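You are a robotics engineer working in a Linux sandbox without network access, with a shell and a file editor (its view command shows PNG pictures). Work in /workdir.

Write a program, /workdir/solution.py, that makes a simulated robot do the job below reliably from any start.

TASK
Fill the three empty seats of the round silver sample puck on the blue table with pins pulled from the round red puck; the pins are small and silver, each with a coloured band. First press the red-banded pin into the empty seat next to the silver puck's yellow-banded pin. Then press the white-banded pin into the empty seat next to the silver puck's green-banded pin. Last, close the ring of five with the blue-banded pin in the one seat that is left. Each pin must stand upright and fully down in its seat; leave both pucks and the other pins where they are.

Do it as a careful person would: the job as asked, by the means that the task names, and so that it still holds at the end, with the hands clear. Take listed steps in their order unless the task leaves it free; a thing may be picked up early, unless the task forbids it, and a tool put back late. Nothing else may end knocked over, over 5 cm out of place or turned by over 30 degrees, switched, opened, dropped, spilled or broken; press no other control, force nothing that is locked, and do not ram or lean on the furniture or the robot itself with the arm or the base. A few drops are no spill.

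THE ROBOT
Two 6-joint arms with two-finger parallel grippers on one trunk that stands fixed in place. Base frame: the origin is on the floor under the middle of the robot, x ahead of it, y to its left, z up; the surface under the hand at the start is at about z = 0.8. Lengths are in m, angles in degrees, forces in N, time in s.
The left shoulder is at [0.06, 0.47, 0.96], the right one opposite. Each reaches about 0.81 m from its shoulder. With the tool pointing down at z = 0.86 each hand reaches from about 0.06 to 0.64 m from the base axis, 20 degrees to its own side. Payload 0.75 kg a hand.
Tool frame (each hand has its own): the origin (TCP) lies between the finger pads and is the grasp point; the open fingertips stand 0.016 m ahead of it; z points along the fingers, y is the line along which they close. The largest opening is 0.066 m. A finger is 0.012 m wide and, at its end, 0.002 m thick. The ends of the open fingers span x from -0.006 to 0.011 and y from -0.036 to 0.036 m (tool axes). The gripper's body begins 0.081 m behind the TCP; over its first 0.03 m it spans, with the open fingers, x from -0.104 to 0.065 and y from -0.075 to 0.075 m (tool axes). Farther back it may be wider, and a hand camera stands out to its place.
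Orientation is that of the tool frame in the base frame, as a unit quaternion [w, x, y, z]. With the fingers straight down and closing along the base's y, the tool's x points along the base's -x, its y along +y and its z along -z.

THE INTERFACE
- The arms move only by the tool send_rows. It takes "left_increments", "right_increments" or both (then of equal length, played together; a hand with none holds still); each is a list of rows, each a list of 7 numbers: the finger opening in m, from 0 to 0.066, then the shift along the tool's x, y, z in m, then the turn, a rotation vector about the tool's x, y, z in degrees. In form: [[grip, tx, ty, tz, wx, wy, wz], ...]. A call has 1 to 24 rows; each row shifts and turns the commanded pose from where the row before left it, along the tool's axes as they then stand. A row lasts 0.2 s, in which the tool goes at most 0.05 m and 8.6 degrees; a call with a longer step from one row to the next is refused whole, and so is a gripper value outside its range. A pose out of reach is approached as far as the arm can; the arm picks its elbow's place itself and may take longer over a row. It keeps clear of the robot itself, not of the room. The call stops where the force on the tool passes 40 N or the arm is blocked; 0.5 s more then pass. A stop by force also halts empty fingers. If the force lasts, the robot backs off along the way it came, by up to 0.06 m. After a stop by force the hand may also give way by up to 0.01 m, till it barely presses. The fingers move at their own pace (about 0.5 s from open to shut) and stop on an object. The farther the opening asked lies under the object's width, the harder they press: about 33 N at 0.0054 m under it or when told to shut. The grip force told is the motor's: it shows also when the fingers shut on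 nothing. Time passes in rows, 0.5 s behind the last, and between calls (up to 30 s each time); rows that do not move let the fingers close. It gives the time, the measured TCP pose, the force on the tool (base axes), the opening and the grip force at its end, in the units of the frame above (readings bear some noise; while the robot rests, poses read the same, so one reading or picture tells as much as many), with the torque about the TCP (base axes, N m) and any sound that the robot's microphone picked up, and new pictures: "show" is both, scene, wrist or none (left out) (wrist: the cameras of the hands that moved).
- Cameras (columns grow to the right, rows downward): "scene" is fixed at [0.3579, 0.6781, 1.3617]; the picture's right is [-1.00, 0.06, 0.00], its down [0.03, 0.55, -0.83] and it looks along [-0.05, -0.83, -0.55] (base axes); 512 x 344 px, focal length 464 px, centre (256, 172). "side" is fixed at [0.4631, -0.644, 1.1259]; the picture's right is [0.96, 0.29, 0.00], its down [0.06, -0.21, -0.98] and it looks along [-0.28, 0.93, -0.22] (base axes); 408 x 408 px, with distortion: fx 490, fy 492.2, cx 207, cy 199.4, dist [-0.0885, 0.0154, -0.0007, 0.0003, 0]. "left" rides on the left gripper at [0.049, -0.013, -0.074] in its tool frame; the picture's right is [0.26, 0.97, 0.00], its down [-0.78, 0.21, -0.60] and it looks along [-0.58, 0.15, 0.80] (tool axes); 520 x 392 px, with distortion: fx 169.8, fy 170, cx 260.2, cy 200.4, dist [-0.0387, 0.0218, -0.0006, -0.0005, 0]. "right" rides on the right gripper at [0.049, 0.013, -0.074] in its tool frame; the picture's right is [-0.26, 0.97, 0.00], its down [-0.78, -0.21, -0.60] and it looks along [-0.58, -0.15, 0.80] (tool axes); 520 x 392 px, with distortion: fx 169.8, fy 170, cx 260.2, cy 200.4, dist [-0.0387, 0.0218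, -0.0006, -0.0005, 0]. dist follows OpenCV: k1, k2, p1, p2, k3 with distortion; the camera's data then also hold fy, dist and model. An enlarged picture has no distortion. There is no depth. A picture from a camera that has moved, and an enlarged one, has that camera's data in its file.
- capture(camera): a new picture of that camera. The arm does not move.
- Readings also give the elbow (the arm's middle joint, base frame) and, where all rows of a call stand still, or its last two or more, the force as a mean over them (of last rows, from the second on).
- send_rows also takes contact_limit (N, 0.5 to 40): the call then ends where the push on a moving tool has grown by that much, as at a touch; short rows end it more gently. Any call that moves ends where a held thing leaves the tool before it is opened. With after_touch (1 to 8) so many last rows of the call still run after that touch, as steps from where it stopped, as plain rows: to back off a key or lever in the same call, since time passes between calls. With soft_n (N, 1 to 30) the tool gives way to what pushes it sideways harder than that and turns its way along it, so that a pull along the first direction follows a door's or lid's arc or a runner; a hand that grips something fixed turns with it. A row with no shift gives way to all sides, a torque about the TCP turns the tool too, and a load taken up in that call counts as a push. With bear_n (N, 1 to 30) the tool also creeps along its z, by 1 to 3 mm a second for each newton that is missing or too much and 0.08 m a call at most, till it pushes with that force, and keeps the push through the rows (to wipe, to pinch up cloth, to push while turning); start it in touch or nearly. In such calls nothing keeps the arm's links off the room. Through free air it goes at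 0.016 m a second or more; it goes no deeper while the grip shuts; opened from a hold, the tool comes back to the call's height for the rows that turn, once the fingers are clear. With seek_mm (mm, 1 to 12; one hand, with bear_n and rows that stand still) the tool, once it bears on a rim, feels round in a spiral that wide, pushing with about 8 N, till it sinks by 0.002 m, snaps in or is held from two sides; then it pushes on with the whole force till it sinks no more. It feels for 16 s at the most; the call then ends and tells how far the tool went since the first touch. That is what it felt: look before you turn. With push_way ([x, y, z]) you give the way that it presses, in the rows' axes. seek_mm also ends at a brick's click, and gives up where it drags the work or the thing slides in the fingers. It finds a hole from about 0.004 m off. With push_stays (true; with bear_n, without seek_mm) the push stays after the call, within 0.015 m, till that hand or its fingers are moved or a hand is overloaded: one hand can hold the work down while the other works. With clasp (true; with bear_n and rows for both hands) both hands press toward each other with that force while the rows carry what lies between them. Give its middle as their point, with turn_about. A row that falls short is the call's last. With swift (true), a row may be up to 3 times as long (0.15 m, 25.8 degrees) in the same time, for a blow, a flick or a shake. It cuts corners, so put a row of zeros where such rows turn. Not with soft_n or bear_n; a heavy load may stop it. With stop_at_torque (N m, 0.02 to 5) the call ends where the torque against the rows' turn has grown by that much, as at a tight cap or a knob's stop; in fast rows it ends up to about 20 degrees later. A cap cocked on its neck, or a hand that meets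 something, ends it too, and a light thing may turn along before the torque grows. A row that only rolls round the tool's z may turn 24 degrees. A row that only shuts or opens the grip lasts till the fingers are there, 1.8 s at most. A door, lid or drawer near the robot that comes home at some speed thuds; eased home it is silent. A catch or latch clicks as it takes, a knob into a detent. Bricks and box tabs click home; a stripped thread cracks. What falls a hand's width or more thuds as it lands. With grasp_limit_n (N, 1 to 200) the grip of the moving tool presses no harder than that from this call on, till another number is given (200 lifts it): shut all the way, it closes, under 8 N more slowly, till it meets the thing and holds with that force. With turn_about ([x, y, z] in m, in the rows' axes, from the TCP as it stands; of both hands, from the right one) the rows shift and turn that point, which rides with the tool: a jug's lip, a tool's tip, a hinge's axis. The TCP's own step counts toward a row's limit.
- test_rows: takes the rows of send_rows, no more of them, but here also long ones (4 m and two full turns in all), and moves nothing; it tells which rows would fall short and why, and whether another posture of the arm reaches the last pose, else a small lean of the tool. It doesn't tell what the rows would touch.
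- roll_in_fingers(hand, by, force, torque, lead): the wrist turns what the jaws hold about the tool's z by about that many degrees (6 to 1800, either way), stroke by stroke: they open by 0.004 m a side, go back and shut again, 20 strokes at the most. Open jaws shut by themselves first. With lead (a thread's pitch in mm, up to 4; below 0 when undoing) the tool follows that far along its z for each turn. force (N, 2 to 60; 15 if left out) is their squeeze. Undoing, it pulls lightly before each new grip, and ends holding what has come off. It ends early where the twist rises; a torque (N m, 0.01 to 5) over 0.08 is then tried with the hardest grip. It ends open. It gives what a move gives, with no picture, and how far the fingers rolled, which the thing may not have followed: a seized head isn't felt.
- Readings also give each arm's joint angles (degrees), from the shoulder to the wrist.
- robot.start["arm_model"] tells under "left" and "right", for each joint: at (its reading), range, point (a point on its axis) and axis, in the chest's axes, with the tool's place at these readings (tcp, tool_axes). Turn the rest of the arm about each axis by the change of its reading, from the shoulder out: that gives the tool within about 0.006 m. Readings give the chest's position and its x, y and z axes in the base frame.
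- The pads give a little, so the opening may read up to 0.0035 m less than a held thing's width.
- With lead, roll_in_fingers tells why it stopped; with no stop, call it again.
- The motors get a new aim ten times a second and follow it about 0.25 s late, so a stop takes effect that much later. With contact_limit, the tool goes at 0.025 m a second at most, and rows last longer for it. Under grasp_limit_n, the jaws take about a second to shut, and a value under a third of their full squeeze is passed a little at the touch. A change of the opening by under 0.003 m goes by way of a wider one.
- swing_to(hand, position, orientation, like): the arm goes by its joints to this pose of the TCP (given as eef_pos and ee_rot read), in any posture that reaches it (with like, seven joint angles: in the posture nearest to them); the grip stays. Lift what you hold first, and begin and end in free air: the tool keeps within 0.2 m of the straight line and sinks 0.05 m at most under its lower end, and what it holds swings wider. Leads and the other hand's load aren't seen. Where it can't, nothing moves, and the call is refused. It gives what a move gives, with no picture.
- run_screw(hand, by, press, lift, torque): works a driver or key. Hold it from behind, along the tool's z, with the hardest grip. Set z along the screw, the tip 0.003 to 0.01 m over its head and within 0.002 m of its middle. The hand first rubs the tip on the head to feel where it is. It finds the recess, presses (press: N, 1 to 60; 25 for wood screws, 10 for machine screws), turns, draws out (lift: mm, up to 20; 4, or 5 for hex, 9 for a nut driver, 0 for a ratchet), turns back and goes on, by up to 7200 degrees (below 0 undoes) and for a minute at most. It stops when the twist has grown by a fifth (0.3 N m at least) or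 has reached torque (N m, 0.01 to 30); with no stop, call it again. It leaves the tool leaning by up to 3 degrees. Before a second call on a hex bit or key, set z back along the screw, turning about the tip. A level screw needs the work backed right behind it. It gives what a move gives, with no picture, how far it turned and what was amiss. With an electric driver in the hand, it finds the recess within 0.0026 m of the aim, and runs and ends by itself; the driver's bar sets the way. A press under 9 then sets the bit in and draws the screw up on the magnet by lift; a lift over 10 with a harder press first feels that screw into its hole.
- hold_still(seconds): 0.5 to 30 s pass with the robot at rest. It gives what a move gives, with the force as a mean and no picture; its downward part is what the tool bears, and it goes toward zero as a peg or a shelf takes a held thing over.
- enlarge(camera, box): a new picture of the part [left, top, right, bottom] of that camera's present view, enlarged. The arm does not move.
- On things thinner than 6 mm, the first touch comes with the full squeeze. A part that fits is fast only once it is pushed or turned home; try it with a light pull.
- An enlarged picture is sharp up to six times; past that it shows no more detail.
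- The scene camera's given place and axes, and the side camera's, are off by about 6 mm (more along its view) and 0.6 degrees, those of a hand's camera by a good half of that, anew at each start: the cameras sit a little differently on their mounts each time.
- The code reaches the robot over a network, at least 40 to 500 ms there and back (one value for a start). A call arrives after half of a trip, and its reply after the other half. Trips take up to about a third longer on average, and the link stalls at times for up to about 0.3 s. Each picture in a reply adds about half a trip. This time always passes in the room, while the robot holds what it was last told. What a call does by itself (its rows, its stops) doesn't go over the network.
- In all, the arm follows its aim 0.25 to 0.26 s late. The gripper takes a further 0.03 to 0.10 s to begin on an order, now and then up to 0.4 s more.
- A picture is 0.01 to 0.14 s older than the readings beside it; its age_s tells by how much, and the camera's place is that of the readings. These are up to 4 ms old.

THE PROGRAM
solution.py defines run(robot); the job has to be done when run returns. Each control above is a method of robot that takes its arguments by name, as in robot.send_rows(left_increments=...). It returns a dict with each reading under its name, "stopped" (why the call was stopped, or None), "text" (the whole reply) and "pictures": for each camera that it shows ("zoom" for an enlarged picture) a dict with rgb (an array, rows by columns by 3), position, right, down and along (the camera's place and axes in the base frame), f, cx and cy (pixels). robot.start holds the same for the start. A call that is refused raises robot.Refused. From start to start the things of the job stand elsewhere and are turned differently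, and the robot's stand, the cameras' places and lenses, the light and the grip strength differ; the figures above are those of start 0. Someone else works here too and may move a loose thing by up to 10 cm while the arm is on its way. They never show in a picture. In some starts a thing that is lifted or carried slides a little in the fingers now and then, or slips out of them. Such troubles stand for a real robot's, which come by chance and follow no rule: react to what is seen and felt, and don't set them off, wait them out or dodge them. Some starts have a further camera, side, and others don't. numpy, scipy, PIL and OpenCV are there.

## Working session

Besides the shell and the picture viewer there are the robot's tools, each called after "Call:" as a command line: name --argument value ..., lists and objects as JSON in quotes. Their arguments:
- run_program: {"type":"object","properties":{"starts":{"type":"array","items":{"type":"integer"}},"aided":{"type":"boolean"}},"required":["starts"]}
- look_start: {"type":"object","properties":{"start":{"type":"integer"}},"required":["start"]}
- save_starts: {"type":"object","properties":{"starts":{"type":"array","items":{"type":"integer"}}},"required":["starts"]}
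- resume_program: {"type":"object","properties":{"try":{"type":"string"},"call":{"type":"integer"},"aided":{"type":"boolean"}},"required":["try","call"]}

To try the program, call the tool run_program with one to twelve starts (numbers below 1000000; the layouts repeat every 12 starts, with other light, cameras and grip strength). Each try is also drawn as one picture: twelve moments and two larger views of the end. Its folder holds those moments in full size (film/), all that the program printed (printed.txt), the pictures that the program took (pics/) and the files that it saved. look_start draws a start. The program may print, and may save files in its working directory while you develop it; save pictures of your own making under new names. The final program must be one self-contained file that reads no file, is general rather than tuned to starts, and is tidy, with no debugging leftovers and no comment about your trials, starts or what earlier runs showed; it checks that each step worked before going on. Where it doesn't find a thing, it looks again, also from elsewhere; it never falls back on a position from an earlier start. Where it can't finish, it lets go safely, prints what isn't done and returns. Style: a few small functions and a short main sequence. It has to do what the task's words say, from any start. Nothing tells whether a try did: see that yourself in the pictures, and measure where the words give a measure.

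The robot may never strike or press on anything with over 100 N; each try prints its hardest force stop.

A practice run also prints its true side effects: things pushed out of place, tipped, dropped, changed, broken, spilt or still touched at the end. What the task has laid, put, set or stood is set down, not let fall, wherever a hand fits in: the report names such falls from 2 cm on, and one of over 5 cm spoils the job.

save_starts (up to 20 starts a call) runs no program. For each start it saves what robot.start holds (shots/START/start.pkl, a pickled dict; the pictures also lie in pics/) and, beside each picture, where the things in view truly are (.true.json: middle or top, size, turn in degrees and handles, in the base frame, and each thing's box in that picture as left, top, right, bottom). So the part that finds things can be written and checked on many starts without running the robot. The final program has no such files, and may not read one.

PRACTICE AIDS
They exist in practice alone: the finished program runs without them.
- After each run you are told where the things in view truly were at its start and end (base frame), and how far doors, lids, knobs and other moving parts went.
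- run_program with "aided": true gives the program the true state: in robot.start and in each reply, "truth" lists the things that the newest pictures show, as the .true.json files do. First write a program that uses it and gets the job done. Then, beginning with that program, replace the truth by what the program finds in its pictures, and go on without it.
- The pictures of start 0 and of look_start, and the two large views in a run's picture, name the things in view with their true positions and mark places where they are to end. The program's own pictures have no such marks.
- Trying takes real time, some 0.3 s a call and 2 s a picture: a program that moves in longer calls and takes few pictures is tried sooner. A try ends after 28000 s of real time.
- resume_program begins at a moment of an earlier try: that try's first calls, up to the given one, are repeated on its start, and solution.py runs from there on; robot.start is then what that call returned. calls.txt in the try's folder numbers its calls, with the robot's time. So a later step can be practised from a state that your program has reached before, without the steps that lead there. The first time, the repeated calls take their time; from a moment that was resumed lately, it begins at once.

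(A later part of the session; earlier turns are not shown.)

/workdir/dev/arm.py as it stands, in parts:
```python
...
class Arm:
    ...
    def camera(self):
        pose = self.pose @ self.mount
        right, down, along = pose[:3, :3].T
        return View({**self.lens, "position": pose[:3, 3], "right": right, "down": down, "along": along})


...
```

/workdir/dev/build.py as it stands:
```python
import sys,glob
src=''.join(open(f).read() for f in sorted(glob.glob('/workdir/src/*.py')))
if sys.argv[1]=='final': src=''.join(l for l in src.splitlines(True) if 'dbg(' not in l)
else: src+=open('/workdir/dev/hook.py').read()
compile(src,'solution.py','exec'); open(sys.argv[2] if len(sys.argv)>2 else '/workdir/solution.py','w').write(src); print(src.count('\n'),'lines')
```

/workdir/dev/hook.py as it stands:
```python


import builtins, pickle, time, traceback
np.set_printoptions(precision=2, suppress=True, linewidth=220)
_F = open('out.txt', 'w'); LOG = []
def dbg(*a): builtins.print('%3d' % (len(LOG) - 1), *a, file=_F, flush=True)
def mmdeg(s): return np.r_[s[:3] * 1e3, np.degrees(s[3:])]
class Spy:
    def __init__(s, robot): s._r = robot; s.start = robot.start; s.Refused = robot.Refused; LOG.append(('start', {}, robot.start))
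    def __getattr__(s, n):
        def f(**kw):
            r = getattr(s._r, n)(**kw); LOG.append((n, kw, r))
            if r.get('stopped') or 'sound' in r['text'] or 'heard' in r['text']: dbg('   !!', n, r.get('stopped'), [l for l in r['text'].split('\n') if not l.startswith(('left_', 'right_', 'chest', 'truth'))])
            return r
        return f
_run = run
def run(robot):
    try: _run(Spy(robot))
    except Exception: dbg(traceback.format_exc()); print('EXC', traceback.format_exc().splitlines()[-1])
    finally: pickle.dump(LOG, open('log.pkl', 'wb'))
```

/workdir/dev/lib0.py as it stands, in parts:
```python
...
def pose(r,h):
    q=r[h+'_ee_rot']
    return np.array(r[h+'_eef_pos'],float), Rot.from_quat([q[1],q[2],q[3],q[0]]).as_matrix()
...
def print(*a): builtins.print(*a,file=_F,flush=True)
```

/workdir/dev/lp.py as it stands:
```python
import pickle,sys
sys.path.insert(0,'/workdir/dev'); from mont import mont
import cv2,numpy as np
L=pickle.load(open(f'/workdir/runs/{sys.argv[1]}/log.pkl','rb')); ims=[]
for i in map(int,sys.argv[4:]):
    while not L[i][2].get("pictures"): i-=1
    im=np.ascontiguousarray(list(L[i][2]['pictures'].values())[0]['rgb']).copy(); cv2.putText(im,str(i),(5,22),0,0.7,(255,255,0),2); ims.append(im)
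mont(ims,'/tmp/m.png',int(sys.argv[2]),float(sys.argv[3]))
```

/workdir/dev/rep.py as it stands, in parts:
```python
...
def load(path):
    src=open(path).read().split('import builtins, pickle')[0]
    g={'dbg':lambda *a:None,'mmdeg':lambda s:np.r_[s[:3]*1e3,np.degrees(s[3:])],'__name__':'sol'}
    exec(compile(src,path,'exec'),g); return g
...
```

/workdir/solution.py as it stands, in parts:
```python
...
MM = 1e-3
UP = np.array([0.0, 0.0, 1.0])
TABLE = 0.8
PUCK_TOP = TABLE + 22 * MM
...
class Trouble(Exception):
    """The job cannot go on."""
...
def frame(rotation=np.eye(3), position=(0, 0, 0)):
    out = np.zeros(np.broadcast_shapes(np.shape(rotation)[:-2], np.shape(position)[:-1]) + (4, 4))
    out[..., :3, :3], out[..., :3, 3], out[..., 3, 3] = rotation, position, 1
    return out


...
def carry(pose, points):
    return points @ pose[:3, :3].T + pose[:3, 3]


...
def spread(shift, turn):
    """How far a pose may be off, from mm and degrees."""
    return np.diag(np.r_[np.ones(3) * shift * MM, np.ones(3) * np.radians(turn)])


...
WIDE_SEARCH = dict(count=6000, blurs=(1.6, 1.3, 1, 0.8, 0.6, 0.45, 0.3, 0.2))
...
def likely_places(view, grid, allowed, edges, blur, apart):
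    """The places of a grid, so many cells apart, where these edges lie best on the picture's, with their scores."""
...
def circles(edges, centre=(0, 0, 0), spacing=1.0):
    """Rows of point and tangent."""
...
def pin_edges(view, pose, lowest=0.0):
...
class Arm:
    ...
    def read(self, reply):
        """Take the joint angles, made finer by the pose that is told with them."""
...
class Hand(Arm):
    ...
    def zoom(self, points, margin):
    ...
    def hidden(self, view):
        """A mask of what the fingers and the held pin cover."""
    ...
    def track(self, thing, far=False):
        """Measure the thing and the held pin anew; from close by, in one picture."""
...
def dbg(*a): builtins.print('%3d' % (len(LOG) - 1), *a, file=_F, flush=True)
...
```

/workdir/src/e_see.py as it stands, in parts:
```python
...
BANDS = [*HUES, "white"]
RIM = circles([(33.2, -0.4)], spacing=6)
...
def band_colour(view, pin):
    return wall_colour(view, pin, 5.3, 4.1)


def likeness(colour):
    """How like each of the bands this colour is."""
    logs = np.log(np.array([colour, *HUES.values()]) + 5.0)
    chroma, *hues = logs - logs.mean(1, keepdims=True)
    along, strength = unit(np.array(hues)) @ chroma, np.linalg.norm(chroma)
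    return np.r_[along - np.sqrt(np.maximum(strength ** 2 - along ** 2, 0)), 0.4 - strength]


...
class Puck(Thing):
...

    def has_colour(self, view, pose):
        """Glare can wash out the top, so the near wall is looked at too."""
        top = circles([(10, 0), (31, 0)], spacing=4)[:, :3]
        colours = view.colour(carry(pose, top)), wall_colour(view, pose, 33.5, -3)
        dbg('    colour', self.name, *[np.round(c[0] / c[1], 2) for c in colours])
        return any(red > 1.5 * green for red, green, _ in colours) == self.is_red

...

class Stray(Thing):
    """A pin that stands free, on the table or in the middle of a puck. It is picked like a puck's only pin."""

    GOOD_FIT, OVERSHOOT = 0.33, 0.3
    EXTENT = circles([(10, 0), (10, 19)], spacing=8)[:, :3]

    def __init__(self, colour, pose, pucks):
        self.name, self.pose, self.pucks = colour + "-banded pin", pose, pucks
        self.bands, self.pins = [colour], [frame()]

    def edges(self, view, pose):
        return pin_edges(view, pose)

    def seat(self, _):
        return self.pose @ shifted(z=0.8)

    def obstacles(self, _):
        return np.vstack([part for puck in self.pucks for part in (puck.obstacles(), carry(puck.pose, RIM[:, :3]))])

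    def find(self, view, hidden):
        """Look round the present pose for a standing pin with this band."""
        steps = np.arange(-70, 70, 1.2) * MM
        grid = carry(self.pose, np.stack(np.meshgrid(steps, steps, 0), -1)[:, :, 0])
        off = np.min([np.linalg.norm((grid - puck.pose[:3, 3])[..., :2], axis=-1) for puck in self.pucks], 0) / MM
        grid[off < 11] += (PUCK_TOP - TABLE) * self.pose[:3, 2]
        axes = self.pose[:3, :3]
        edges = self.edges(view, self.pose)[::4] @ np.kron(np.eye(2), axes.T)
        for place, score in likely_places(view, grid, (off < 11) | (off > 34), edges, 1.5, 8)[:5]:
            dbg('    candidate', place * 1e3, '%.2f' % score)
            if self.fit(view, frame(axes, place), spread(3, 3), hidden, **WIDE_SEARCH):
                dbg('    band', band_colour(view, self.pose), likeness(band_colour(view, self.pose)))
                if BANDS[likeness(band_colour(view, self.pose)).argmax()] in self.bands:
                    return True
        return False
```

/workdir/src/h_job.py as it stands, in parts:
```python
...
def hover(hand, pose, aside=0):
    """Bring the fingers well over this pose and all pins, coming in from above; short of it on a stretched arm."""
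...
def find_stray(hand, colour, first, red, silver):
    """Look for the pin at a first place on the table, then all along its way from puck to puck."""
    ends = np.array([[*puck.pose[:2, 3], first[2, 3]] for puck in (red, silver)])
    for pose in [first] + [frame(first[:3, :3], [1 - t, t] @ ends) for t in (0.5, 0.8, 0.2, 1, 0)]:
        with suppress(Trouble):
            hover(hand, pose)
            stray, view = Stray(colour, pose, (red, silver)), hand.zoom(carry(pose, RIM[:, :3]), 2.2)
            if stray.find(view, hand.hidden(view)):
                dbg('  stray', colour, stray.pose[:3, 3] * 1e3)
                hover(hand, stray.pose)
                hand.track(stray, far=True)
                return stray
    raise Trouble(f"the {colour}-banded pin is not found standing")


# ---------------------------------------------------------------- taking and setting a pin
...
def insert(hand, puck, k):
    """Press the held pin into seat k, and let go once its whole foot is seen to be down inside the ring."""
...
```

```bash
cd /workdir; python3 dev/lp.py 022_start48 3 0.9 84 86 128 158 160 227 229 231 237; python3 - <<'E'
import pickle
L=pickle.load(open('/workdir/runs/022_start48/log.pkl','rb'))
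for i in (83,85,87,88,127,129,130,157,159,161):
    n,kw,r=L[i]
    if n=='send_rows':
        print(i,n,len(list(kw.values())[0]),r['left_eef_pos'],r['left_force'],r['left_finger_gap'],r['stopped'] and r['stopped'][:40])
for i in (84,86,90,92,128,132,134,158,160):
    n,kw,r=L[i]
    print(i,n,[(t['name'],t['centre'],t['tilt']) for t in r.get('truth',[]) if t['name'].startswith('red sample pin')])
E
```

```text
83 send_rows 9 [0.4298, 0.1473, 0.8276] [-3.3, 1.3, -2.6] 0.016 None
85 send_rows 9 [0.4276, 0.1475, 0.8194] [-2.3, 0.2, -0.9] 0.016 None
87 send_rows 5 [0.4241, 0.1427, 0.823] [14.3, -10.8, -2.7] 0.0006 stopped in row 2 (left hand): the force 
88 send_rows 5 [0.4247, 0.1434, 0.8254] [-10.0, 7.2, 0.9] 0.0161 None
127 send_rows 6 [0.4249, 0.1439, 0.82] [-8.6, 7.7, -1.5] 0.0161 None
129 send_rows 5 [0.4274, 0.1422, 0.8236] [-14.3, 4.5, 9.5] 0.0004 None
130 send_rows 5 [0.4275, 0.1421, 0.8239] [-2.2, 1.9, 0.9] 0.0159 None
157 send_rows 7 [0.434, 0.1417, 0.8233] [6.8, -8.2, -1.6] 0.0159 None
159 send_rows 5 [0.4339, 0.1437, 0.823] [2.8, -1.6, 0.6] 0.0092 stopped in row 1 (left hand): the force 
161 send_rows 13 [0.4322, 0.138, 0.8482] [-0.2, 0.1, -3.6] 0.0092 None
84 enlarge [('red sample pin', [0.429, 0.15, 0.809], 1)]
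86 enlarge [('red sample pin', [0.429, 0.15, 0.809], 1)]
90 send_rows [('red sample pin', [0.426, 0.147, 0.809], 1)]
92 enlarge [('red sample pin', [0.426, 0.147, 0.809], 1)]
128 enlarge [('red sample pin', [0.426, 0.147, 0.809], 1)]
132 send_rows [('red sample pin', [0.43, 0.144, 0.809], 0)]
134 enlarge [('red sample pin', [0.43, 0.144, 0.809], 0)]
158 enlarge [('red sample pin', [0.43, 0.144, 0.809], 0)]
160 enlarge [('red sample pin', [0.429, 0.147, 0.809], 1)]
```

View /tmp/m.png

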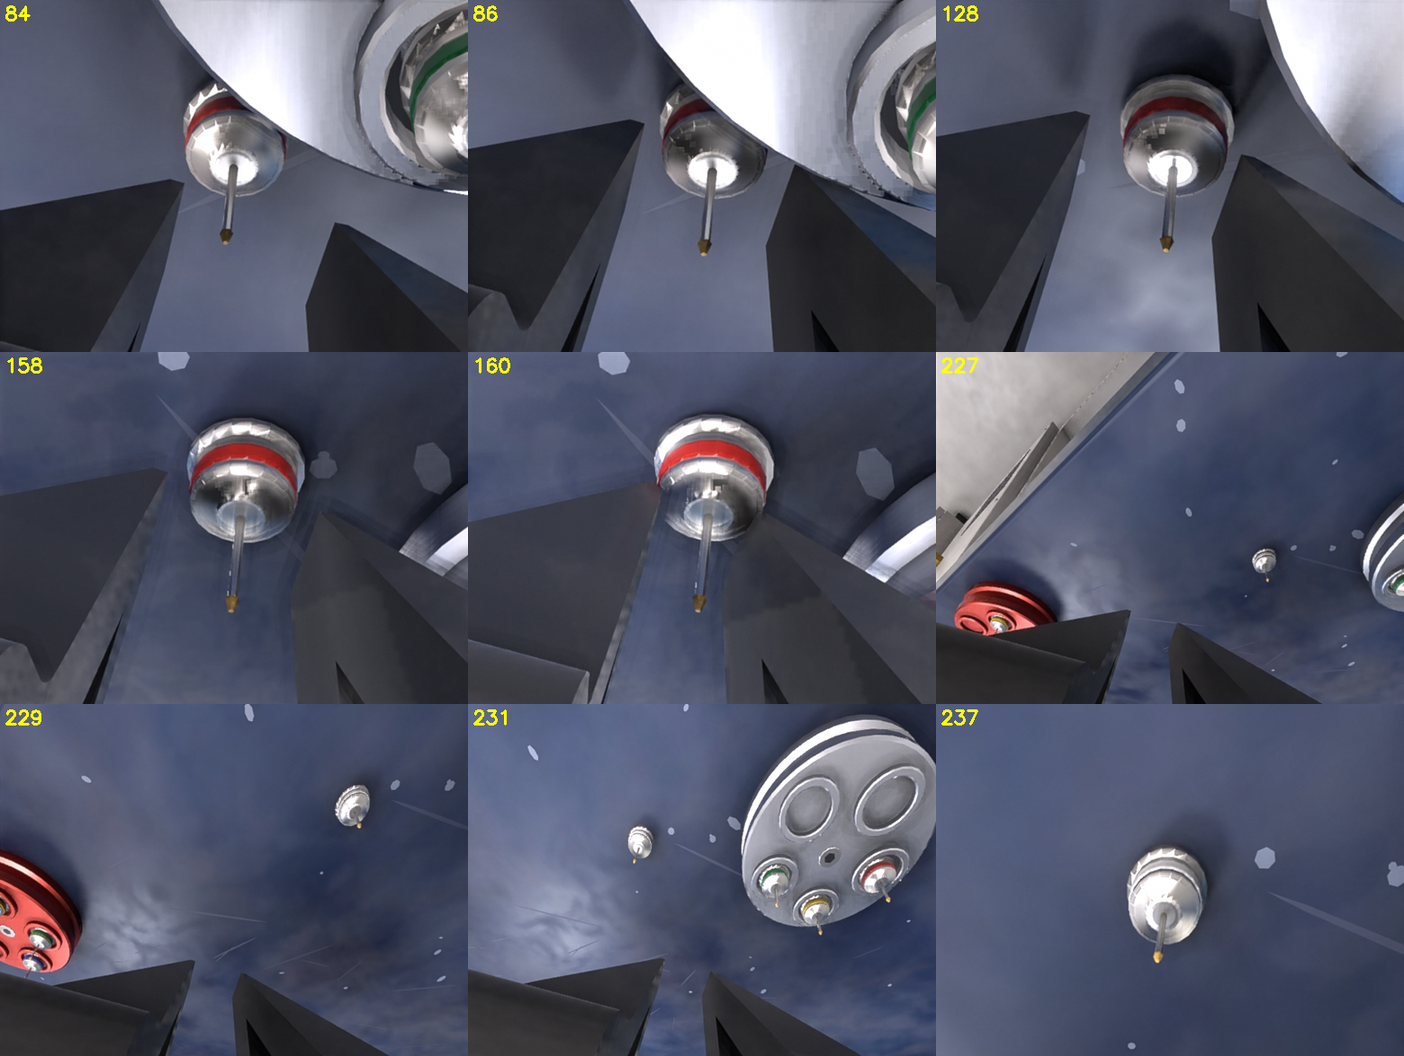

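```bash
cd /workdir; cp -r src /tmp/src_022; cat dev/ed.py; python3 - <<'E'
import sys; sys.path.insert(0,'dev'); from ed import *
import inspect
s=open('src/e_see.py').read()
i=s.index('class Stray(Thing):')
s=s[:i]+'''class Stray(Thing):
    """A pin that stands free, on the table or in the middle of a puck. It is picked like a puck's only pin."""

    GOOD_FIT, OVERSHOOT = 0.4, 0.3
    EXTENT = circles([(10, 0), (10, 19)], spacing=8)[:, :3]

    def __init__(self, colour, pose, pucks):
        self.name, self.pose, self.pucks = colour + "-banded pin", pose, pucks
        self.bands, self.pins = [colour], [frame()]

    def in_sight(self, view, points):
        return ~np.any([puck.covers(view, points) for puck in self.pucks], 0)

    def edges(self, view, pose):
        edges = pin_edges(view, pose)
        return edges[self.in_sight(view, carry(pose, edges[:, :3]))]

    def fit(self, view, prior, doubt, hidden, **effort):
        """So small a thing tells little of its lean, which is that of the table."""
        return super().fit(view, prior, doubt * [1, 1, 1, 0.3, 0.3, 0.3], hidden, **effort)

    def seat(self, _):
        return self.pose

    def obstacles(self, _):
        return np.vstack([part for puck in self.pucks for part in (puck.obstacles(), carry(puck.pose, RIM[:, :3]))])

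    def candidates(self, view):
        """The poses round the present one at which a pin most likely stands."""
        steps, axes = np.arange(-70, 70, 1.2) * MM, self.pose[:3, :3]
        grid = carry(self.pose, np.stack(np.meshgrid(steps, steps, 0), -1)[:, :, 0])
        on_puck = np.any([np.linalg.norm((grid - p.pose[:3, 3])[..., :2], axis=-1) < 11 * MM for p in self.pucks], 0)
        allowed = on_puck | self.in_sight(view, grid + 6 * MM * UP)
        grid[on_puck] += (PUCK_TOP - TABLE) * axes[:, 2]
        edges = pin_edges(view, self.pose)[::4] @ np.kron(np.eye(2), axes.T)
        dbg('    candidates', *['%s %.2f' % (p * 1e3, s) for p, s in likely_places(view, grid, allowed, edges, 1.5, 8)[:5]])
        return [frame(axes, place) for place, _ in likely_places(view, grid, allowed, edges, 1.5, 8)[:5]]

    def stands_at(self, view, pose, hidden):
        found = self.fit(view, pose, spread(4, 3), hidden, **WIDE_SEARCH)
        if found: dbg('    band', band_colour(view, self.pose), likeness(band_colour(view, self.pose)))
        return found and BANDS[likeness(band_colour(view, self.pose)).argmax()] in self.bands


'''
s=s.replace('''    def has_colour(self, view, pose):''','''    def covers(self, view, points):
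        """Which of these points lie under or behind the puck for this camera."""
        eye, points = (carry(np.linalg.inv(self.pose), p) for p in (view.eye, points))
        crossing = points + (eye - points) * points[..., 2:] / (points[..., 2:] - eye[2])
        off = np.minimum(*(np.linalg.norm(p[..., :2], axis=-1) for p in (points, crossing)))
        return (points[..., 2] < -5 * MM) & (off < 34 * MM)

    def has_colour(self, view, pose):''')
open('src/e_see.py','w').write(s)
s=open('src/h_job.py').read()
a=s.index('            hover(hand, pose)\n            stray, view')
b=s.index('    raise Trouble(f"the {colour}-banded pin is not found standing")')
s=s[:a]+'''            hover(hand, pose)
            stray = Stray(colour, pose, (red, silver))
            for candidate in stray.candidates(hand.zoom(carry(pose, RIM[:, :3]), 2.2)):
                view = hand.zoom(carry(candidate, stray.EXTENT), 1.3)
                if stray.stands_at(view, candidate, hand.hidden(view)):
                    dbg('  stray', colour, stray.pose[:3, 3] * 1e3)
                    hover(hand, stray.pose)
                    hand.track(stray, far=True)
                    return stray
'''+s[b:]
open('src/h_job.py','w').write(s)
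E
python3 dev/build.py dev; cat dev/drop.py >> solution.py; echo "DROP_AT = [4]; DROP_CARRIES = (1, 3, 5)" >> solution.py
```

```text
def sub(f,a,b):
    s=open('/workdir/src/'+f).read(); assert s.count(a)==1,(f,a,s.count(a)); open('/workdir/src/'+f,'w').write(s.replace(a,b))
def cut(f,a,b,new):
    s=open('/workdir/src/'+f).read(); i=s.index(a); j=s.index(b,i) if b else len(s); open('/workdir/src/'+f,'w').write(s[:i]+new+s[j:])
1094 lines
```

Call:
run_program --starts '[48]' --aided true

```text
start 48: the program ran to its end; ended at 816 s after 327 calls; force stops 1, the hardest at 40 N; side effects: none; picture: runs/023_start48/film.png
truly, at the start (base frame, m): red sample pin middle [0.37, -0.071, 0.831], turned -90.0 degrees; seat of the silver sample puck top [0.456, 0.213, 0.822], turned -90.0 degrees; white sample pin middle [0.35, -0.056, 0.831], turned -90.0 degrees; seat of the silver sample puck top [0.424, 0.19, 0.822], turned -90.0 degrees; blue sample pin middle [0.39, -0.056, 0.831], turned -90.0 degrees; seat of the silver sample puck top [0.432, 0.213, 0.822], turned -90.0 degrees; yellow sample pin middle [0.358, -0.033, 0.831], turned -90.0 degrees; green sample pin middle [0.382, -0.033, 0.831], turned -90.0 degrees; red sample puck middle [0.37, -0.05, 0.812], turned -90.0 degrees; green sample pin middle [0.444, 0.175, 0.831], turned -90.0 degrees; yellow sample pin middle [0.464, 0.19, 0.831], turned -90.0 degrees; silver sample puck middle [0.444, 0.196, 0.812], turned -90.0 degrees; tool head middle [0.655, -0.204, 0.825], turned 147.0 degrees
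truly, at the end (base frame, m): red sample pin middle [0.457, 0.213, 0.831], turned -25.0 degrees; seat of the silver sample puck top [0.457, 0.213, 0.822], turned -90.0 degrees; white sample pin middle [0.425, 0.19, 0.831], turned -94.0 degrees; seat of the silver sample puck top [0.425, 0.19, 0.822], turned -90.0 degrees; blue sample pin middle [0.433, 0.213, 0.831], turned -65.0 degrees; seat of the silver sample puck top [0.432, 0.214, 0.822], turned -90.0 degrees; silver sample puck middle [0.445, 0.197, 0.812], turned -90.0 degrees; x-ray lamp middle [0.614, -0.5, 0.885], turned -90.0 degrees; green sample pin middle [0.444, 0.176, 0.831], turned -90.0 degrees; yellow sample pin middle [0.464, 0.19, 0.831], turned -90.0 degrees; right shutter lamp middle [0.599, -0.576, 0.885], turned -90.0 degrees; left shutter lamp middle [0.652, -0.423, 0.885], turned -90.0 degrees
truly, parts that move: cream cable tag turns from -70 (shut) to 70 (open) degrees: -0 at the start, -0 to -0 on the way, -0 at the end; yellow cable tag turns from -70 (shut) to 70 (open) degrees: 0 at the start, 0 to 0 on the way, 0 at the end; x-ray start button slides from 0 (shut) to 3 (open) mm: -0 at the start, -0 to -0 on the way, -0 at the end; table top drawer slides from 0 (shut) to 340 (open) mm: 0 at the start, 0 to 0 on the way, 0 at the end; x-ray off button slides from 0 (shut) to 3 (open) mm: -0 at the start, -0 to -0 on the way, -0 at the end; left shutter button slides from 0 (shut) to 3 (open) mm: -0 at the start, -0 to -0 on the way, -0 at the end; right shutter button slides from 0 (shut) to 3 (open) mm: -0 at the start, -0 to -0 on the way, -0 at the end; scan button slides from 0 (shut) to 3 (open) mm: -0 at the start, -0 to -0 on the way, -0 at the end
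Looking again: the pin is not in the fingers.
Looking again: the pin is not in the fingers.
Looking again: the pin is not in the fingers.
Looking again: the pin is not in the fingers.
```

```bash
cd /workdir; grep -E "==|pressed|!!|Trouble|Lost|anchor|NOT|stray|DROP|cand|band |fit red-|fit white-|fit blue-|lower at|pin q.*corner" runs/023_start48/out.txt | awk '/DROPPED/{p=1} /pressed/{p=0; print} p' | cut -c1-190
```

```text
 34 DROPPED [('red s', [0.426, 0.148, 0.809], 0), ('white', [0.351, -0.056, 0.831], 0), ('blue ', [0.391, -0.056, 0.831], 0)]
 35 Lost the pin is not in the fingers
 49     candidates [427.48 151.48 799.31] 0.33 [317.75  81.74 794.98] 0.11 [330.59 120.46 796.51] 0.11 [316.19  52.95 793.98] 0.11 [406.59  41.66 795.25] 0.08
 50     fit red-banded pin q 0.60 [-1.99  0.37  1.79 -0.06 -0.66 -0.02]
 50     band [124.62  29.57  27.66] [ 1.01 -0.12 -1.56 -1.55 -0.7 ]
 50   stray red [425.49 151.84 801.11]
 52     fit red-banded pin q 0.55 [-2.97  2.1  -1.61 -0.12 -0.03 -0.01]
 52 == red left tilt 15 from red-banded pin
 54     fit red-banded pin q 0.57 [ 1.79  1.93 -0.41 -0.44  0.88  0.01]
 56     fit red-banded pin q 0.59 [-0.36 -0.47 -0.3  -0.21  0.39  0.01]
 56   lower at [ 0.84  0.33 23.51] miss 5.80 
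 58     fit red-banded pin q 0.61 [-0.21 -0.53 -0.01  0.04 -0.06 -0.  ]
 58   lower at [1.14 1.36 8.18] miss 0.79 
 60     fit red-banded pin q 0.60 [-0.21 -0.59  0.    0.05 -0.06 -0.  ]
 60   lower at [-1.02 -1.4  -0.29] miss 1.64 dipped
 62     pin q 0.44 0.44  [-0.72 -0.81 -1.94  1.09  1.04] corner at [-2.41 -0.49  4.65] lean 1.8 gap 0.0091
 64     pin q 0.47 0.54  [-0.02 -0.07 -0.01 -0.29  0.06] corner at [-2.39 -0.44  4.65] lean 1.6 gap 0.0091
 69     pin q 0.44 0.50  [-0.09 -0.08 -0.03 -0.82  0.77] corner at [-2.37 -0.43  4.64] lean 1.3 gap 0.0091
 73     pin q 0.51 0.53  [-0.05 -0.1  -0.02 -0.52  0.35] corner at [-2.35 -0.38  4.64] lean 1.5 gap 0.0091
 76     pin q 0.50 0.51  [-0.02 -0.03 -0.   -0.16  0.24] corner at [-2.35 -0.36  4.64] lean 1.7 gap 0.0091
 79     pin q 0.42 0.43  [-0.02 -0.    0.    0.58  0.29] corner at [-2.35 -0.31  4.63] lean 2.1 gap 0.0091
 79   lower at [ 0.97  0.34 24.26] miss 4.44 
 81     pin q 0.51 0.51  [ 0.02 -0.01  0.01  0.45  0.01] corner at [-2.38 -0.26  4.62] lean 2.3 gap 0.0091
 81   lower at [ 2.04  1.57 10.64] miss 1.35 
 83     pin q 0.45 0.36  [0.01 0.02 0.02 0.07 0.03] corner at [-2.39 -0.27  4.6 ] lean 2.3 gap 0.0091
 83   lower at [ 1.36 -0.24  5.57] miss 0.53 
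 85     pin q 0.47 0.48  [-0.01  0.03  0.01 -0.51  0.06] corner at [-2.39 -0.34  4.59] lean 2.2 gap 0.0091
 85   lower at [ 0.4  -0.69  0.13] miss 1.20 dipped
 87     pin q 0.51 0.52  [ 0.01  0.01  0.01 -0.37 -0.47] corner at [-2.36 -0.37  4.6 ] lean 1.7 gap 0.0091
 87   pressed [ 0.58 -0.33 -1.37] rim -1.01
116 DROPPED [('red s', [0.456, 0.213, 0.831], 0), ('white', [0.415, 0.127, 0.809], 2), ('blue ', [0.39, -0.055, 0.831], 0)]
117 Lost the pin is not in the fingers
131     candidates [414.95 130.75 798.78] 0.25 [313.93  82.5  795.21] 0.13 [331.03 127.33 797.  ] 0.11 [316.07  52.49 794.29] 0.11 [403.92  41.81 795.69] 0.09
132     fit white-banded pin q 0.56 [ 0.21 -0.5  -0.4  -0.65 -0.6  -0.03]
132     band [154.94 151.59 153.59] [ 0.   -0.01 -0.02 -0.02  0.38]
132   stray white [415.16 130.26 798.38]
134     fit white-banded pin q 0.54 [-2.42  0.66 -2.02 -0.79 -0.28 -0.03]
134 == white left tilt 21 from white-banded pin
136     fit white-banded pin q 0.58 [-1.98 -1.01  2.36 -0.4  -0.16 -0.02]
138     fit white-banded pin q 0.59 [-0.43 -0.43  0.21 -0.2  -0.19 -0.  ]
138   lower at [ 2.2  -0.74 22.19] miss 5.00 
140     fit white-banded pin q 0.56 [-0.54 -0.74 -0.32 -0.08  0.03 -0.  ]
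140   lower at [2.88 0.68 9.52] miss 0.65 
142     fit white-banded pin q 0.55 [ 0.2  -0.08  0.12 -0.06  0.01 -0.  ]
142   lower at [2.73 0.99 4.54] miss 1.44 
144     fit white-banded pin q 0.55 [ 0.01  0.16  0.18 -0.04 -0.02 -0.  ]
144   lower at [ 1.4  -0.71  3.6 ] miss 0.78 
146     fit white-banded pin q 0.49 [-0.01 -0.19 -0.52 -0.06  0.02 -0.  ]
146   lower at [ 0.22 -0.44  1.78] miss 0.64 dipped
148     fit white-banded pin q 0.52 [-0.08 -0.04 -0.04 -0.02  0.01 -0.  ]
148   lower at [-0.67 -0.13 -1.36] miss 0.19 dipped
148   lower at [-0.67 -0.13 -1.36] miss 0.19 
150     fit white-banded pin q 0.53 [-0.14  0.45  0.15  0.01 -0.01  0.  ]
150   lower at [1.77 0.6  1.27] miss 1.43 
152     fit white-banded pin q 0.56 [-0.11 -0.15  0.29 -0.04  0.01 -0.  ]
152   lower at [0.8  0.77 3.46] miss 0.85 
154     fit white-banded pin q 0.53 [ 0.26 -0.15 -0.34 -0.05  0.03 -0.  ]
154   lower at [-0.65 -0.28  0.32] miss 0.82 dipped
155    !! send_rows stopped in row 3 (left hand): the held thing left the tool; the commanded pose is now the measured one ['time: 416.5', "left joints allow a turn about the tool's z of: [1
156 Lost the pin is not in the fingers
172     candidates [409.48 137.79 799.51] 0.22 [317.59  82.34 795.74] 0.14 [330.78 127.27 797.49] 0.11 [315.6   51.26 794.68] 0.11 [406.87  39.59 796.25] 0.08
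173     fit white-banded pin q 0.58 [-1.3   0.1   0.38  0.21 -0.55 -0.01]
173     band [178.14 175.19 176.19] [ 0.01 -0.01 -0.02 -0.01  0.39]
173   stray white [408.18 137.89 799.89]
175     fit white-banded pin q 0.57 [-1.53  0.93 -1.87 -0.15 -0.13 -0.01]
175 == white left tilt 21 from white-banded pin
177     fit white-banded pin q 0.54 [-1.62 -1.61  1.2  -0.07 -0.09 -0.  ]
179     fit white-banded pin q 0.57 [-0.33 -0.37 -0.03 -0.19  0.04 -0.  ]
179   lower at [ 1.33  1.46 22.54] miss 5.30 
181     fit white-banded pin q 0.58 [-0.3  -0.49 -0.16 -0.05  0.01 -0.  ]
181   lower at [ 2.44  0.92 10.95] miss 1.17 
183     fit white-banded pin q 0.50 [-0.12 -0.48  0.01 -0.04  0.01 -0.  ]
183   lower at [0.94 1.27 2.24] miss 1.21 
185     fit white-banded pin q 0.55 [ 0.18  0.24  0.07 -0.05  0.02 -0.  ]
185   lower at [ 2.   -0.47  3.1 ] miss 1.12 
187     fit white-banded pin q 0.55 [-0.03  0.    0.1  -0.04 -0.   -0.  ]
187   lower at [1.92 0.27 3.43] miss 0.79 
189     fit white-banded pin q 0.46 [ 0.03 -0.35 -0.13 -0.07  0.04 -0.  ]
189   lower at [ 0.95 -0.5   1.15] miss 0.77 dipped
191     fit white-banded pin q 0.47 [-0.07  0.11 -0.08 -0.05  0.02 -0.  ]
191   lower at [ 0.59 -1.22 -0.7 ] miss 1.46 dipped
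193     pin q 0.38 0.38  [ 1.51 -0.91 -0.98  0.88  0.58] corner at [-2.3  -0.26  3.3 ] lean 1.0 gap 0.0093
195     pin q 0.42 0.45  [ 0.02 -0.14  0.   -0.81 -0.02] corner at [-2.32 -0.17  3.29] lean 1.1 gap 0.0093
196 DROP call 4 row 3 of 10
198 DROPPED [('red s', [0.456, 0.213, 0.831], 0), ('white', [0.417, 0.149, 0.809], 0), ('blue ', [0.39, -0.055, 0.831], 0)]
199 Lost the pin is not in the fingers
213     candidates [417.38 152.87 799.75] 0.30 [317.71  82.31 795.48] 0.15 [330.88 127.25 797.18] 0.11 [315.06  56.56 794.6 ] 0.10 [404.01  41.94 795.92] 0.08
214     fit white-banded pin q 0.56 [-0.73 -0.    0.82  0.26 -0.61 -0.01]
214     band [162.12 157.12 158.5 ] [ 0.01 -0.01 -0.03 -0.03  0.38]
214   stray white [416.65 152.87 800.58]
216     fit white-banded pin q 0.55 [-2.06  1.34 -2.72 -0.24 -0.02 -0.01]
216 == white left tilt 21 from white-banded pin
218     fit white-banded pin q 0.56 [-1.2  -3.18  2.72  0.07 -0.39 -0.01]
220     fit white-banded pin q 0.58 [-0.57 -1.15  0.13  0.   -0.14 -0.01]
220   lower at [-1.15  1.83 20.5 ] miss 7.91 
222     fit white-banded pin q 0.57 [-0.02 -0.03 -0.46 -0.   -0.03 -0.  ]
222   lower at [ 2.41 -0.44  9.36] miss 0.63 
224     fit white-banded pin q 0.53 [ 0.13 -0.19 -0.01 -0.05 -0.05 -0.  ]
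224   lower at [1.42 0.23 4.88] miss 0.69 
226     fit white-banded pin q 0.53 [-0.48 -0.15  0.1  -0.01 -0.02 -0.  ]
226   lower at [0.32 0.48 1.07] miss 0.58 dipped
228     fit white-banded pin q 0.52 [ 0.46  0.18 -0.19 -0.03 -0.02 -0.  ]
228   lower at [-0.02  1.27  0.36] miss 1.31 dipped
229    !! send_rows stopped in row 1 (left hand): the force on the tool passed its limit at 40 N (the readings are from after the stop); the commanded pose is now the measured one ['time: 59
230     pin q 0.39 0.39  [ 0.79  0.84  0.9  -1.25 -1.34] corner at [-2.13  0.37  2.54] lean 2.7 gap 0.0091
232     pin q 0.46 0.46 SLID [ 0.74  0.38 -0.87  0.83  0.66] corner at [-2.91  0.03  3.38] lean 1.8 gap 0.0091
237     pin q 0.56 0.55  [ 0.    0.02 -0.04  0.16 -0.17] corner at [-2.9   0.02  3.43] lean 1.9 gap 0.0091
240     pin q 0.55 0.55  [ 0.01  0.   -0.03  0.02  0.1 ] corner at [-2.91  0.02  3.45] lean 1.8 gap 0.0091
243     pin q 0.50 0.52  [ 0.01  0.02 -0.02 -0.06  0.18] corner at [-2.93 -0.    3.47] lean 1.6 gap 0.0091
243   lower at [ 0.48  1.23 24.23] miss 4.92 
245     pin q 0.49 0.48  [ 0.02 -0.01  0.01 -0.34 -0.06] corner at [-2.95 -0.02  3.46] lean 1.8 gap 0.0091
245   lower at [ 1.91  1.61 10.74] miss 1.39 
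247     pin q 0.46 0.46  [ 0.02 -0.01 -0.01  0.05 -0.15] corner at [-2.96 -0.    3.47] lean 1.9 gap 0.0091
247   lower at [ 1.56 -0.67  6.8 ] miss 0.85 
249     pin q 0.47 0.47  [ 0.03 -0.01 -0.02  0.04 -0.29] corner at [-2.97  0.    3.5 ] lean 2.2 gap 0.0091
249   lower at [ 1.03 -0.08  5.07] miss 0.26 
251     pin q 0.44 0.44 SLID [ 0.93  0.02  0.59 -0.01 -9.29] corner at [-3.38 -0.01  3.51] lean 11.4 gap 0.0092
251   lower at [ 1.55 -0.23  3.54] miss 1.19 dipped
253     pin q 0.47 0.42  [ 0.02 -0.    0.01 -0.04 -0.25] corner at [-3.39 -0.01  3.52] lean 11.7 gap 0.0092
253   lower at [0.53 0.45 4.03] miss 0.39 
255     pin q 0.42 0.43  [-0.    0.02  0.    0.12 -0.12] corner at [-3.38 -0.03  3.52] lean 11.8 gap 0.0092
255   lower at [0.43 0.01 3.28] miss 0.12 dipped
257     pin q 0.44 0.44  [-0.01  0.03 -0.01  0.19 -0.01] corner at [-3.37 -0.04  3.53] lean 11.8 gap 0.0092
257   lower at [-0.46 -0.57  1.94] miss 0.68 dipped
259     pin q 0.47 0.47 SLID [-0.    0.07 -0.3  -0.11  5.39] corner at [-3.71 -0.12  3.49] lean 6.4 gap 0.0092
259   pressed [0.52 0.09 0.45] rim 0.99
312   pressed [2.52 0.24 3.66] rim 3.84
318   pressed [ 0.65 -0.04 -0.25] rim -0.05
```

```bash
cd /workdir; cp -r src /tmp/src_023; python3 dev/build.py dev; echo "LONGEST_REACH = 0.6" >> solution.py
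```

```text
1094 lines
```

Call:
run_program --starts '[55]' --aided true

```text
start 55: the program ran to its end; ended at 1729 s after 929 calls; force stops 3, the hardest at 40 N; side effects: none; picture: runs/024_start55/film.png
truly, at the start (base frame, m): red sample pin middle [0.613, -0.171, 0.831], turned -90.0 degrees; seat of the silver sample puck top [0.52, 0.098, 0.822], turned -10.0 degrees; white sample pin middle [0.593, -0.157, 0.831], turned -90.0 degrees; seat of the silver sample puck top [0.537, 0.062, 0.822], turned -10.0 degrees; blue sample pin middle [0.633, -0.157, 0.831], turned -90.0 degrees; seat of the silver sample puck top [0.515, 0.074, 0.822], turned -10.0 degrees; yellow sample pin middle [0.544, 0.101, 0.831], turned -10.0 degrees; silver sample puck middle [0.534, 0.083, 0.812], turned -10.0 degrees; green sample pin middle [0.555, 0.079, 0.831], turned -10.0 degrees; yellow sample pin middle [0.601, -0.133, 0.831], turned -90.0 degrees; green sample pin middle [0.625, -0.133, 0.831], turned -90.0 degrees; red sample puck middle [0.613, -0.15, 0.812], turned -90.0 degrees
truly, at the end (base frame, m): red sample pin middle [0.534, 0.077, 0.831], turned -39.0 degrees; seat of the silver sample puck top [0.533, 0.077, 0.822], turned 14.0 degrees; white sample pin middle [0.557, -0.035, 0.809], turned -79.0 degrees; seat of the silver sample puck top [0.564, 0.052, 0.822], turned 14.0 degrees; blue sample pin middle [0.633, -0.157, 0.831], turned -89.0 degrees; seat of the silver sample puck top [0.539, 0.053, 0.822], turned 14.0 degrees
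truly, parts that move: x-ray start button slides from 0 (shut) to 3 (open) mm: -0 at the start, -0 to -0 on the way, -0 at the end; x-ray off button slides from 0 (shut) to 3 (open) mm: -0 at the start, -0 to -0 on the way, -0 at the end; left shutter button slides from 0 (shut) to 3 (open) mm: -0 at the start, -0 to -0 on the way, -0 at the end; table top drawer slides from 0 (shut) to 340 (open) mm: 0 at the start, 0 to 0 on the way, 0 at the end; right shutter button slides from 0 (shut) to 3 (open) mm: -0 at the start, -0 to -0 on the way, -0 at the end; scan button slides from 0 (shut) to 3 (open) mm: -0 at the start, -0 to -0 on the way, -0 at the end
Looking again: the pin does not go into its seat.
Looking again: the pin does not go into its seat.
Looking again: the pin does not go into its seat.
Looking again: the pin does not go into its seat.
Looking again: the pin does not go into its seat.
Looking again: the pin does not go into its seat.
Looking again: the pin does not go into its seat.
Looking again: the pin does not go into its seat.
Looking again: the pin does not go into its seat.
Looking again: the pin does not go into its seat.
Looking again: the pin does not go into its seat.
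Looking again: the pin does not go into its seat.
Looking again: the pin does not go into its seat.
Not done, as too many tries failed. Pins not seen seated: white, blue.
```

```bash
cd /workdir; grep -E "==|pressed|!!|Trouble|Lost|anchor|NOT|stray|DROP|cand|band |set down|survey|SLID" runs/024_start55/out.txt | cut -c1-150 | head -70
```

```text
 10   survey silver puck ['green', 'yellow', None, None, None] rim 0.0 [532.15  85.3  822.09] lean 1.2 ok
 19   survey red puck ['blue', 'green', 'yellow', 'white', 'red'] rim 0.1 [ 617.85 -144.6   824.24] lean 6.5 ok
 19 == red right tilt 27 from red puck
 31     anchor 1.00
 37   set down 16.59919606082145 [-0.78  1.8  10.38]
 38    !! send_rows stopped in row 8 (right hand): the force on the tool passed its limit at 40 N (the readings are from after the stop); the commande
 38   set down 10.38146928609591 [-2.72  1.79  2.55]
 39   set down 2.546632542131454 [-2.47  1.25  2.42]
 48     candidates [520.07 -19.79 799.88] 0.40 [574.89 -76.61 798.97] 0.10 [512.43 -57.43 799.07] 0.09 [528.63  51.78 801.39] 0.09 [561.41   8.45 800.
 49     band [128.5   30.99  26.6 ] [ 1.09 -0.05 -1.58 -1.59 -0.73]
 49   stray red [520.2  -19.93 800.06]
 51 == red left tilt 33 from red-banded pin
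 62    !! send_rows stopped in row 1 (left hand): the force on the tool passed its limit at 40 N (the readings are from after the stop); the commanded
 70   survey silver puck ['green', 'yellow', None, None, None] rim 0.1 [531.07  84.42 820.94] lean 0.9 ok
 84   pressed [ 0.81 -0.01  0.57] rim 0.80
 91   survey silver puck ['green', 'yellow', 'red', None, None] rim 0.1 [531.94  85.58 821.07] lean 1.3 ok
 97   survey red puck ['blue', 'green', 'yellow', 'white', None] rim 0.1 [ 617.18 -142.75  825.96] lean 6.2 ok
 97 == white right tilt 27 from red puck
109     anchor 1.04
115   set down 16.44278854900666 [-1.34  0.79  9.46]
116   set down 9.461113417488408 [-3.84  1.62  1.87]
117    !! send_rows stopped in row 5 (right hand): the force on the tool passed its limit at 40 N (the readings are from after the stop); the commande
117   set down 1.8652980735448208 [-4.39  1.34 -2.14]
118   set down -2.138074708977304 [-4.86  0.17 -2.44]
127     candidates [518.92 -24.49 798.75] 0.33 [574.06 -77.1  797.75] 0.09 [512.96 -57.55 798.02] 0.09 [527.83  51.92 800.44] 0.09 [562.56   7.87 799.
128     band [142.91 132.91 128.41] [ 0.06  0.02 -0.1  -0.1   0.33]
128   stray white [518.06 -23.89 799.06]
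130 == white left tilt 33 from white-banded pin
163   survey silver puck ['green', 'yellow', 'red', None, None] rim 0.1 [531.96  83.79 822.47] lean 0.9 ok
181     pin q 0.52 0.52 SLID [ 0.78  0.02  0.28  0.34 -7.03] corner at [-2.65  0.01  3.96] lean 9.8 gap 0.0091
185     pin q 0.48 0.48 SLID [ 0.4  -0.01  0.53 -0.72 -7.86] corner at [-2.56 -0.06  3.81] lean 17.5 gap 0.0092
187   pressed [ 0.52 -0.13  2.31] rim 4.00
187     anchor 1.20
193   pressed [ 1.58 -0.11  1.7 ] rim 3.43
193     anchor 0.56
201   pressed [ 1.11 -0.14  1.08] rim 2.76
201     anchor -0.32
209   pressed [ 1.04 -0.05  1.17] rim 2.70
209     anchor -0.39
217   pressed [ 0.58 -0.05  1.35] rim 2.82
217     anchor -0.24
223   pressed [ 0.85 -0.25  1.42] rim 2.85
223     anchor -0.20
223 Lost the pin does not go into its seat
228   survey silver puck ['green', 'yellow', 'red', None, None] rim 0.1 [531.58  84.08 821.72] lean 0.9 ok
250   pressed [ 1.23 -0.18  1.53] rim 2.98
250     anchor -0.02
256   pressed [ 0.17 -0.21  1.52] rim 2.95
256     anchor -0.07
262   pressed [1.12 0.14 1.6 ] rim 3.02
262     anchor 0.03
270   pressed [0.78 0.01 1.61] rim 3.02
270     anchor 0.02
276   pressed [-0.11 -0.2   1.48] rim 2.89
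276     anchor -0.15
284   pressed [ 0.59 -0.09  1.54] rim 2.90
284     anchor -0.13
284 Lost the pin does not go into its seat
289   survey silver puck ['green', 'yellow', 'red', None, None] rim 0.1 [531.02  84.09 821.37] lean 1.0 ok
303   pressed [1.1  0.29 1.33] rim 2.74
303     anchor -0.35
321   pressed [0.4  0.88 1.36] rim 2.72
321     anchor -0.38
329   pressed [0.52 0.55 1.59] rim 2.95
329     anchor -0.06
335   pressed [0.45 0.3  1.62] rim 2.98
335     anchor -0.02
343   pressed [0.59 0.12 1.62] rim 2.97
343     anchor -0.04
353   pressed [ 0.48 -0.1   1.69] rim 3.01
```

```bash
cd /workdir; sed -n '/^130 ==/,/^201   pressed/p' runs/024_start55/out.txt | grep -v "dq\|fit " | cut -c1-170; python3 dev/lp.py 024_start55 3 0.9 154 156 177 179 181 183 185 187 223
```

```text
130 == white left tilt 33 from white-banded pin
130   facing cost 0.2 clr 9.0 el 52 w 39 sw 0
132   coarse [-0.44 -0.11 34.19  0.06  0.25 -0.07]
134   coarse [-0.29 -0.16 22.36  0.1   0.23 -0.1 ]
134   lower at [-0.29 -0.16 22.36] miss 4.94 
136   lower at [ 1.48  1.46 10.72] miss 1.61 
138   lower at [ 0.56 -0.53  2.42] miss 0.56 
140   lower at [ 0.08 -0.8   1.1 ] miss 0.83 dipped
142   lower at [-1.   -0.88 -1.76] miss 1.03 dipped
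142   lower at [-1.   -0.88 -1.76] miss 1.03 
144   lower at [ 2.42 -0.27  5.98] miss 1.10 
146   lower at [-0.17 -0.09  2.71] miss 0.82 
148   lower at [-1.94 -0.51 -1.91] miss 1.55 dipped
148   lower at [-1.94 -0.51 -1.91] miss 1.55 
150   lower at [2.21 1.03 3.74] miss 1.66 
152   lower at [ 0.67 -0.56  5.06] miss 0.80 
154   lower at [-0.48 -0.53  0.27] miss 0.76 dipped
156     pin q 0.54 0.54  [ 1.09 -0.45 -0.59  0.15  0.3 ] corner at [-2.39 -0.07  3.86] lean 0.7 gap 0.0091
158     pin q 0.51 0.51  [-0.   -0.02 -0.01 -0.03  0.08] corner at [-2.39 -0.05  3.86] lean 0.6 gap 0.0091
158   facing cost 0.0 clr 9.0 el 76 w 36 sw 0
161     colour silver puck 1.04 1.01
163     pin q 0.56 0.57  [-0.   -0.01  0.01  0.   -0.29] corner at [-2.37 -0.05  3.86] lean 0.9 gap 0.0091
163     seat 0 green q 0.59 [19.97 49.52 26.48] [-0.19  0.04  0.08 -0.6   3.55]
163     seat 1 yellow q 0.58 [100.11  73.37  16.15] [ 0.09 -0.05 -0.04 -0.5   0.94]
163     seat 2 red q 0.63 [133.28  44.63  39.27] [ 0.53 -0.79  0.01 -0.55  0.45]
163     seat 3 None q 0.04 [241.47 240.47 246.32] [-1.12 -0.69 -0.02  0.48  2.03]
163     seat 4 None q 0.04 [231.72 229.06 236.94] [-0.89 -0.16  0.02  0.43 -3.98]
163   survey silver puck ['green', 'yellow', 'red', None, None] rim 0.1 [531.96  83.79 822.47] lean 0.9 ok
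163   facing cost 0.0 clr 9.0 el 73 w 32 sw 0
166     pin q 0.53 0.53  [-0.   -0.    0.01 -0.05 -0.02] corner at [-2.36 -0.05  3.85] lean 0.9 gap 0.0091
166   coarse [-0.62 -0.02 36.96 -0.27 -0.23  0.19]
169     pin q 0.53 0.53  [-0.01 -0.    0.01 -0.23 -0.01] corner at [-2.35 -0.06  3.84] lean 0.9 gap 0.0091
169   coarse [-0.72  0.16 23.58  0.07  0.29 -0.04]
169   lower at [-0.72  0.16 23.58] miss 4.37 
171     pin q 0.45 0.52  [ 0.02 -0.02  0.02  0.44 -0.03] corner at [-2.37 -0.01  3.82] lean 1.0 gap 0.0091
171   lower at [1.42 0.5  8.98] miss 0.43 
173     pin q 0.49 0.51  [ 0.01  0.01  0.    0.36 -0.06] corner at [-2.37  0.01  3.83] lean 1.2 gap 0.0091
173   lower at [0.57 0.68 5.98] miss 0.65 
175     pin q 0.44 0.51  [ 0.02  0.   -0.02  0.28 -0.63] corner at [-2.35  0.02  3.87] lean 1.9 gap 0.0091
175   lower at [1.03 0.38 3.24] miss 0.90 dipped
177     pin q 0.45 0.52  [ 0.03  0.01  0.02  0.05 -0.41] corner at [-2.35  0.02  3.86] lean 2.2 gap 0.0091
177   lower at [ 0.65 -0.82  4.86] miss 0.86 
179     pin q 0.43 0.51  [ 0.03  0.03  0.    0.23 -0.58] corner at [-2.34  0.01  3.88] lean 2.9 gap 0.0091
179   lower at [0.46 0.25 5.22] miss 0.25 
181     pin q 0.52 0.52 SLID [ 0.78  0.02  0.28  0.34 -7.03] corner at [-2.65  0.01  3.96] lean 9.8 gap 0.0091
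181   lower at [ 1.2  -0.05  3.17] miss 1.01 dipped
183     pin q 0.50 0.50  [0.01 0.04 0.01 0.04 0.  ] corner at [-2.66 -0.02  3.95] lean 9.8 gap 0.0091
183   lower at [ 0.35 -0.18  5.36] miss 0.35 
185     pin q 0.48 0.48 SLID [ 0.4  -0.01  0.53 -0.72 -7.86] corner at [-2.56 -0.06  3.81] lean 17.5 gap 0.0092
185   lower at [0.38 0.03 2.52] miss 0.32 dipped
187     pin q 0.44 0.49  [ 0.12  0.03  0.11 -0.31  0.42] corner at [-2.71 -0.11  3.68] lean 17.1 gap 0.0092
187   pressed [ 0.52 -0.13  2.31] rim 4.00
187     anchor 1.20
187   lower at [ 1.51 -0.    1.64] miss 1.62 
189     pin q 0.43 0.44  [ 0.08  0.01  0.05 -0.15 -0.21] corner at [-2.77 -0.12  3.64] lean 17.3 gap 0.0092
189   lower at [0.98 0.29 5.53] miss 0.42 
191     pin q 0.43 0.40  [-0.01 -0.01 -0.    0.04 -0.12] corner at [-2.75 -0.11  3.64] lean 17.4 gap 0.0092
191   lower at [0.81 0.03 1.61] miss 0.93 dipped
193     pin q 0.50 0.51  [ 0.04 -0.03  0.03 -0.05  0.06] corner at [-2.79 -0.08  3.61] lean 17.4 gap 0.0092
193   pressed [ 1.58 -0.11  1.7 ] rim 3.43
193     anchor 0.56
193   lower at [ 2.04 -0.05  1.38] miss 2.20 
195     pin q 0.46 0.45  [ 0.03 -0.04  0.01 -0.06 -0.11] corner at [-2.81 -0.05  3.6 ] lean 17.5 gap 0.0092
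195   lower at [2.15 0.1  7.22] miss 1.19 
197     pin q 0.51 0.50  [ 0.02 -0.    0.01 -0.13 -0.08] corner at [-2.82 -0.05  3.6 ] lean 17.5 gap 0.0092
197   lower at [0.57 0.2  6.25] miss 0.27 
199     pin q 0.43 0.40  [-0.03  0.   -0.01 -0.01 -0.09] corner at [-2.78 -0.06  3.61] lean 17.6 gap 0.0092
199   lower at [ 0.54 -0.09  1.34] miss 0.72 dipped
201     pin q 0.44 0.44  [-0.01 -0.02  0.    0.17  0.45] corner at [-2.8  -0.03  3.59] lean 17.2 gap 0.0092
201   pressed [ 1.11 -0.14  1.08] rim 2.76
```

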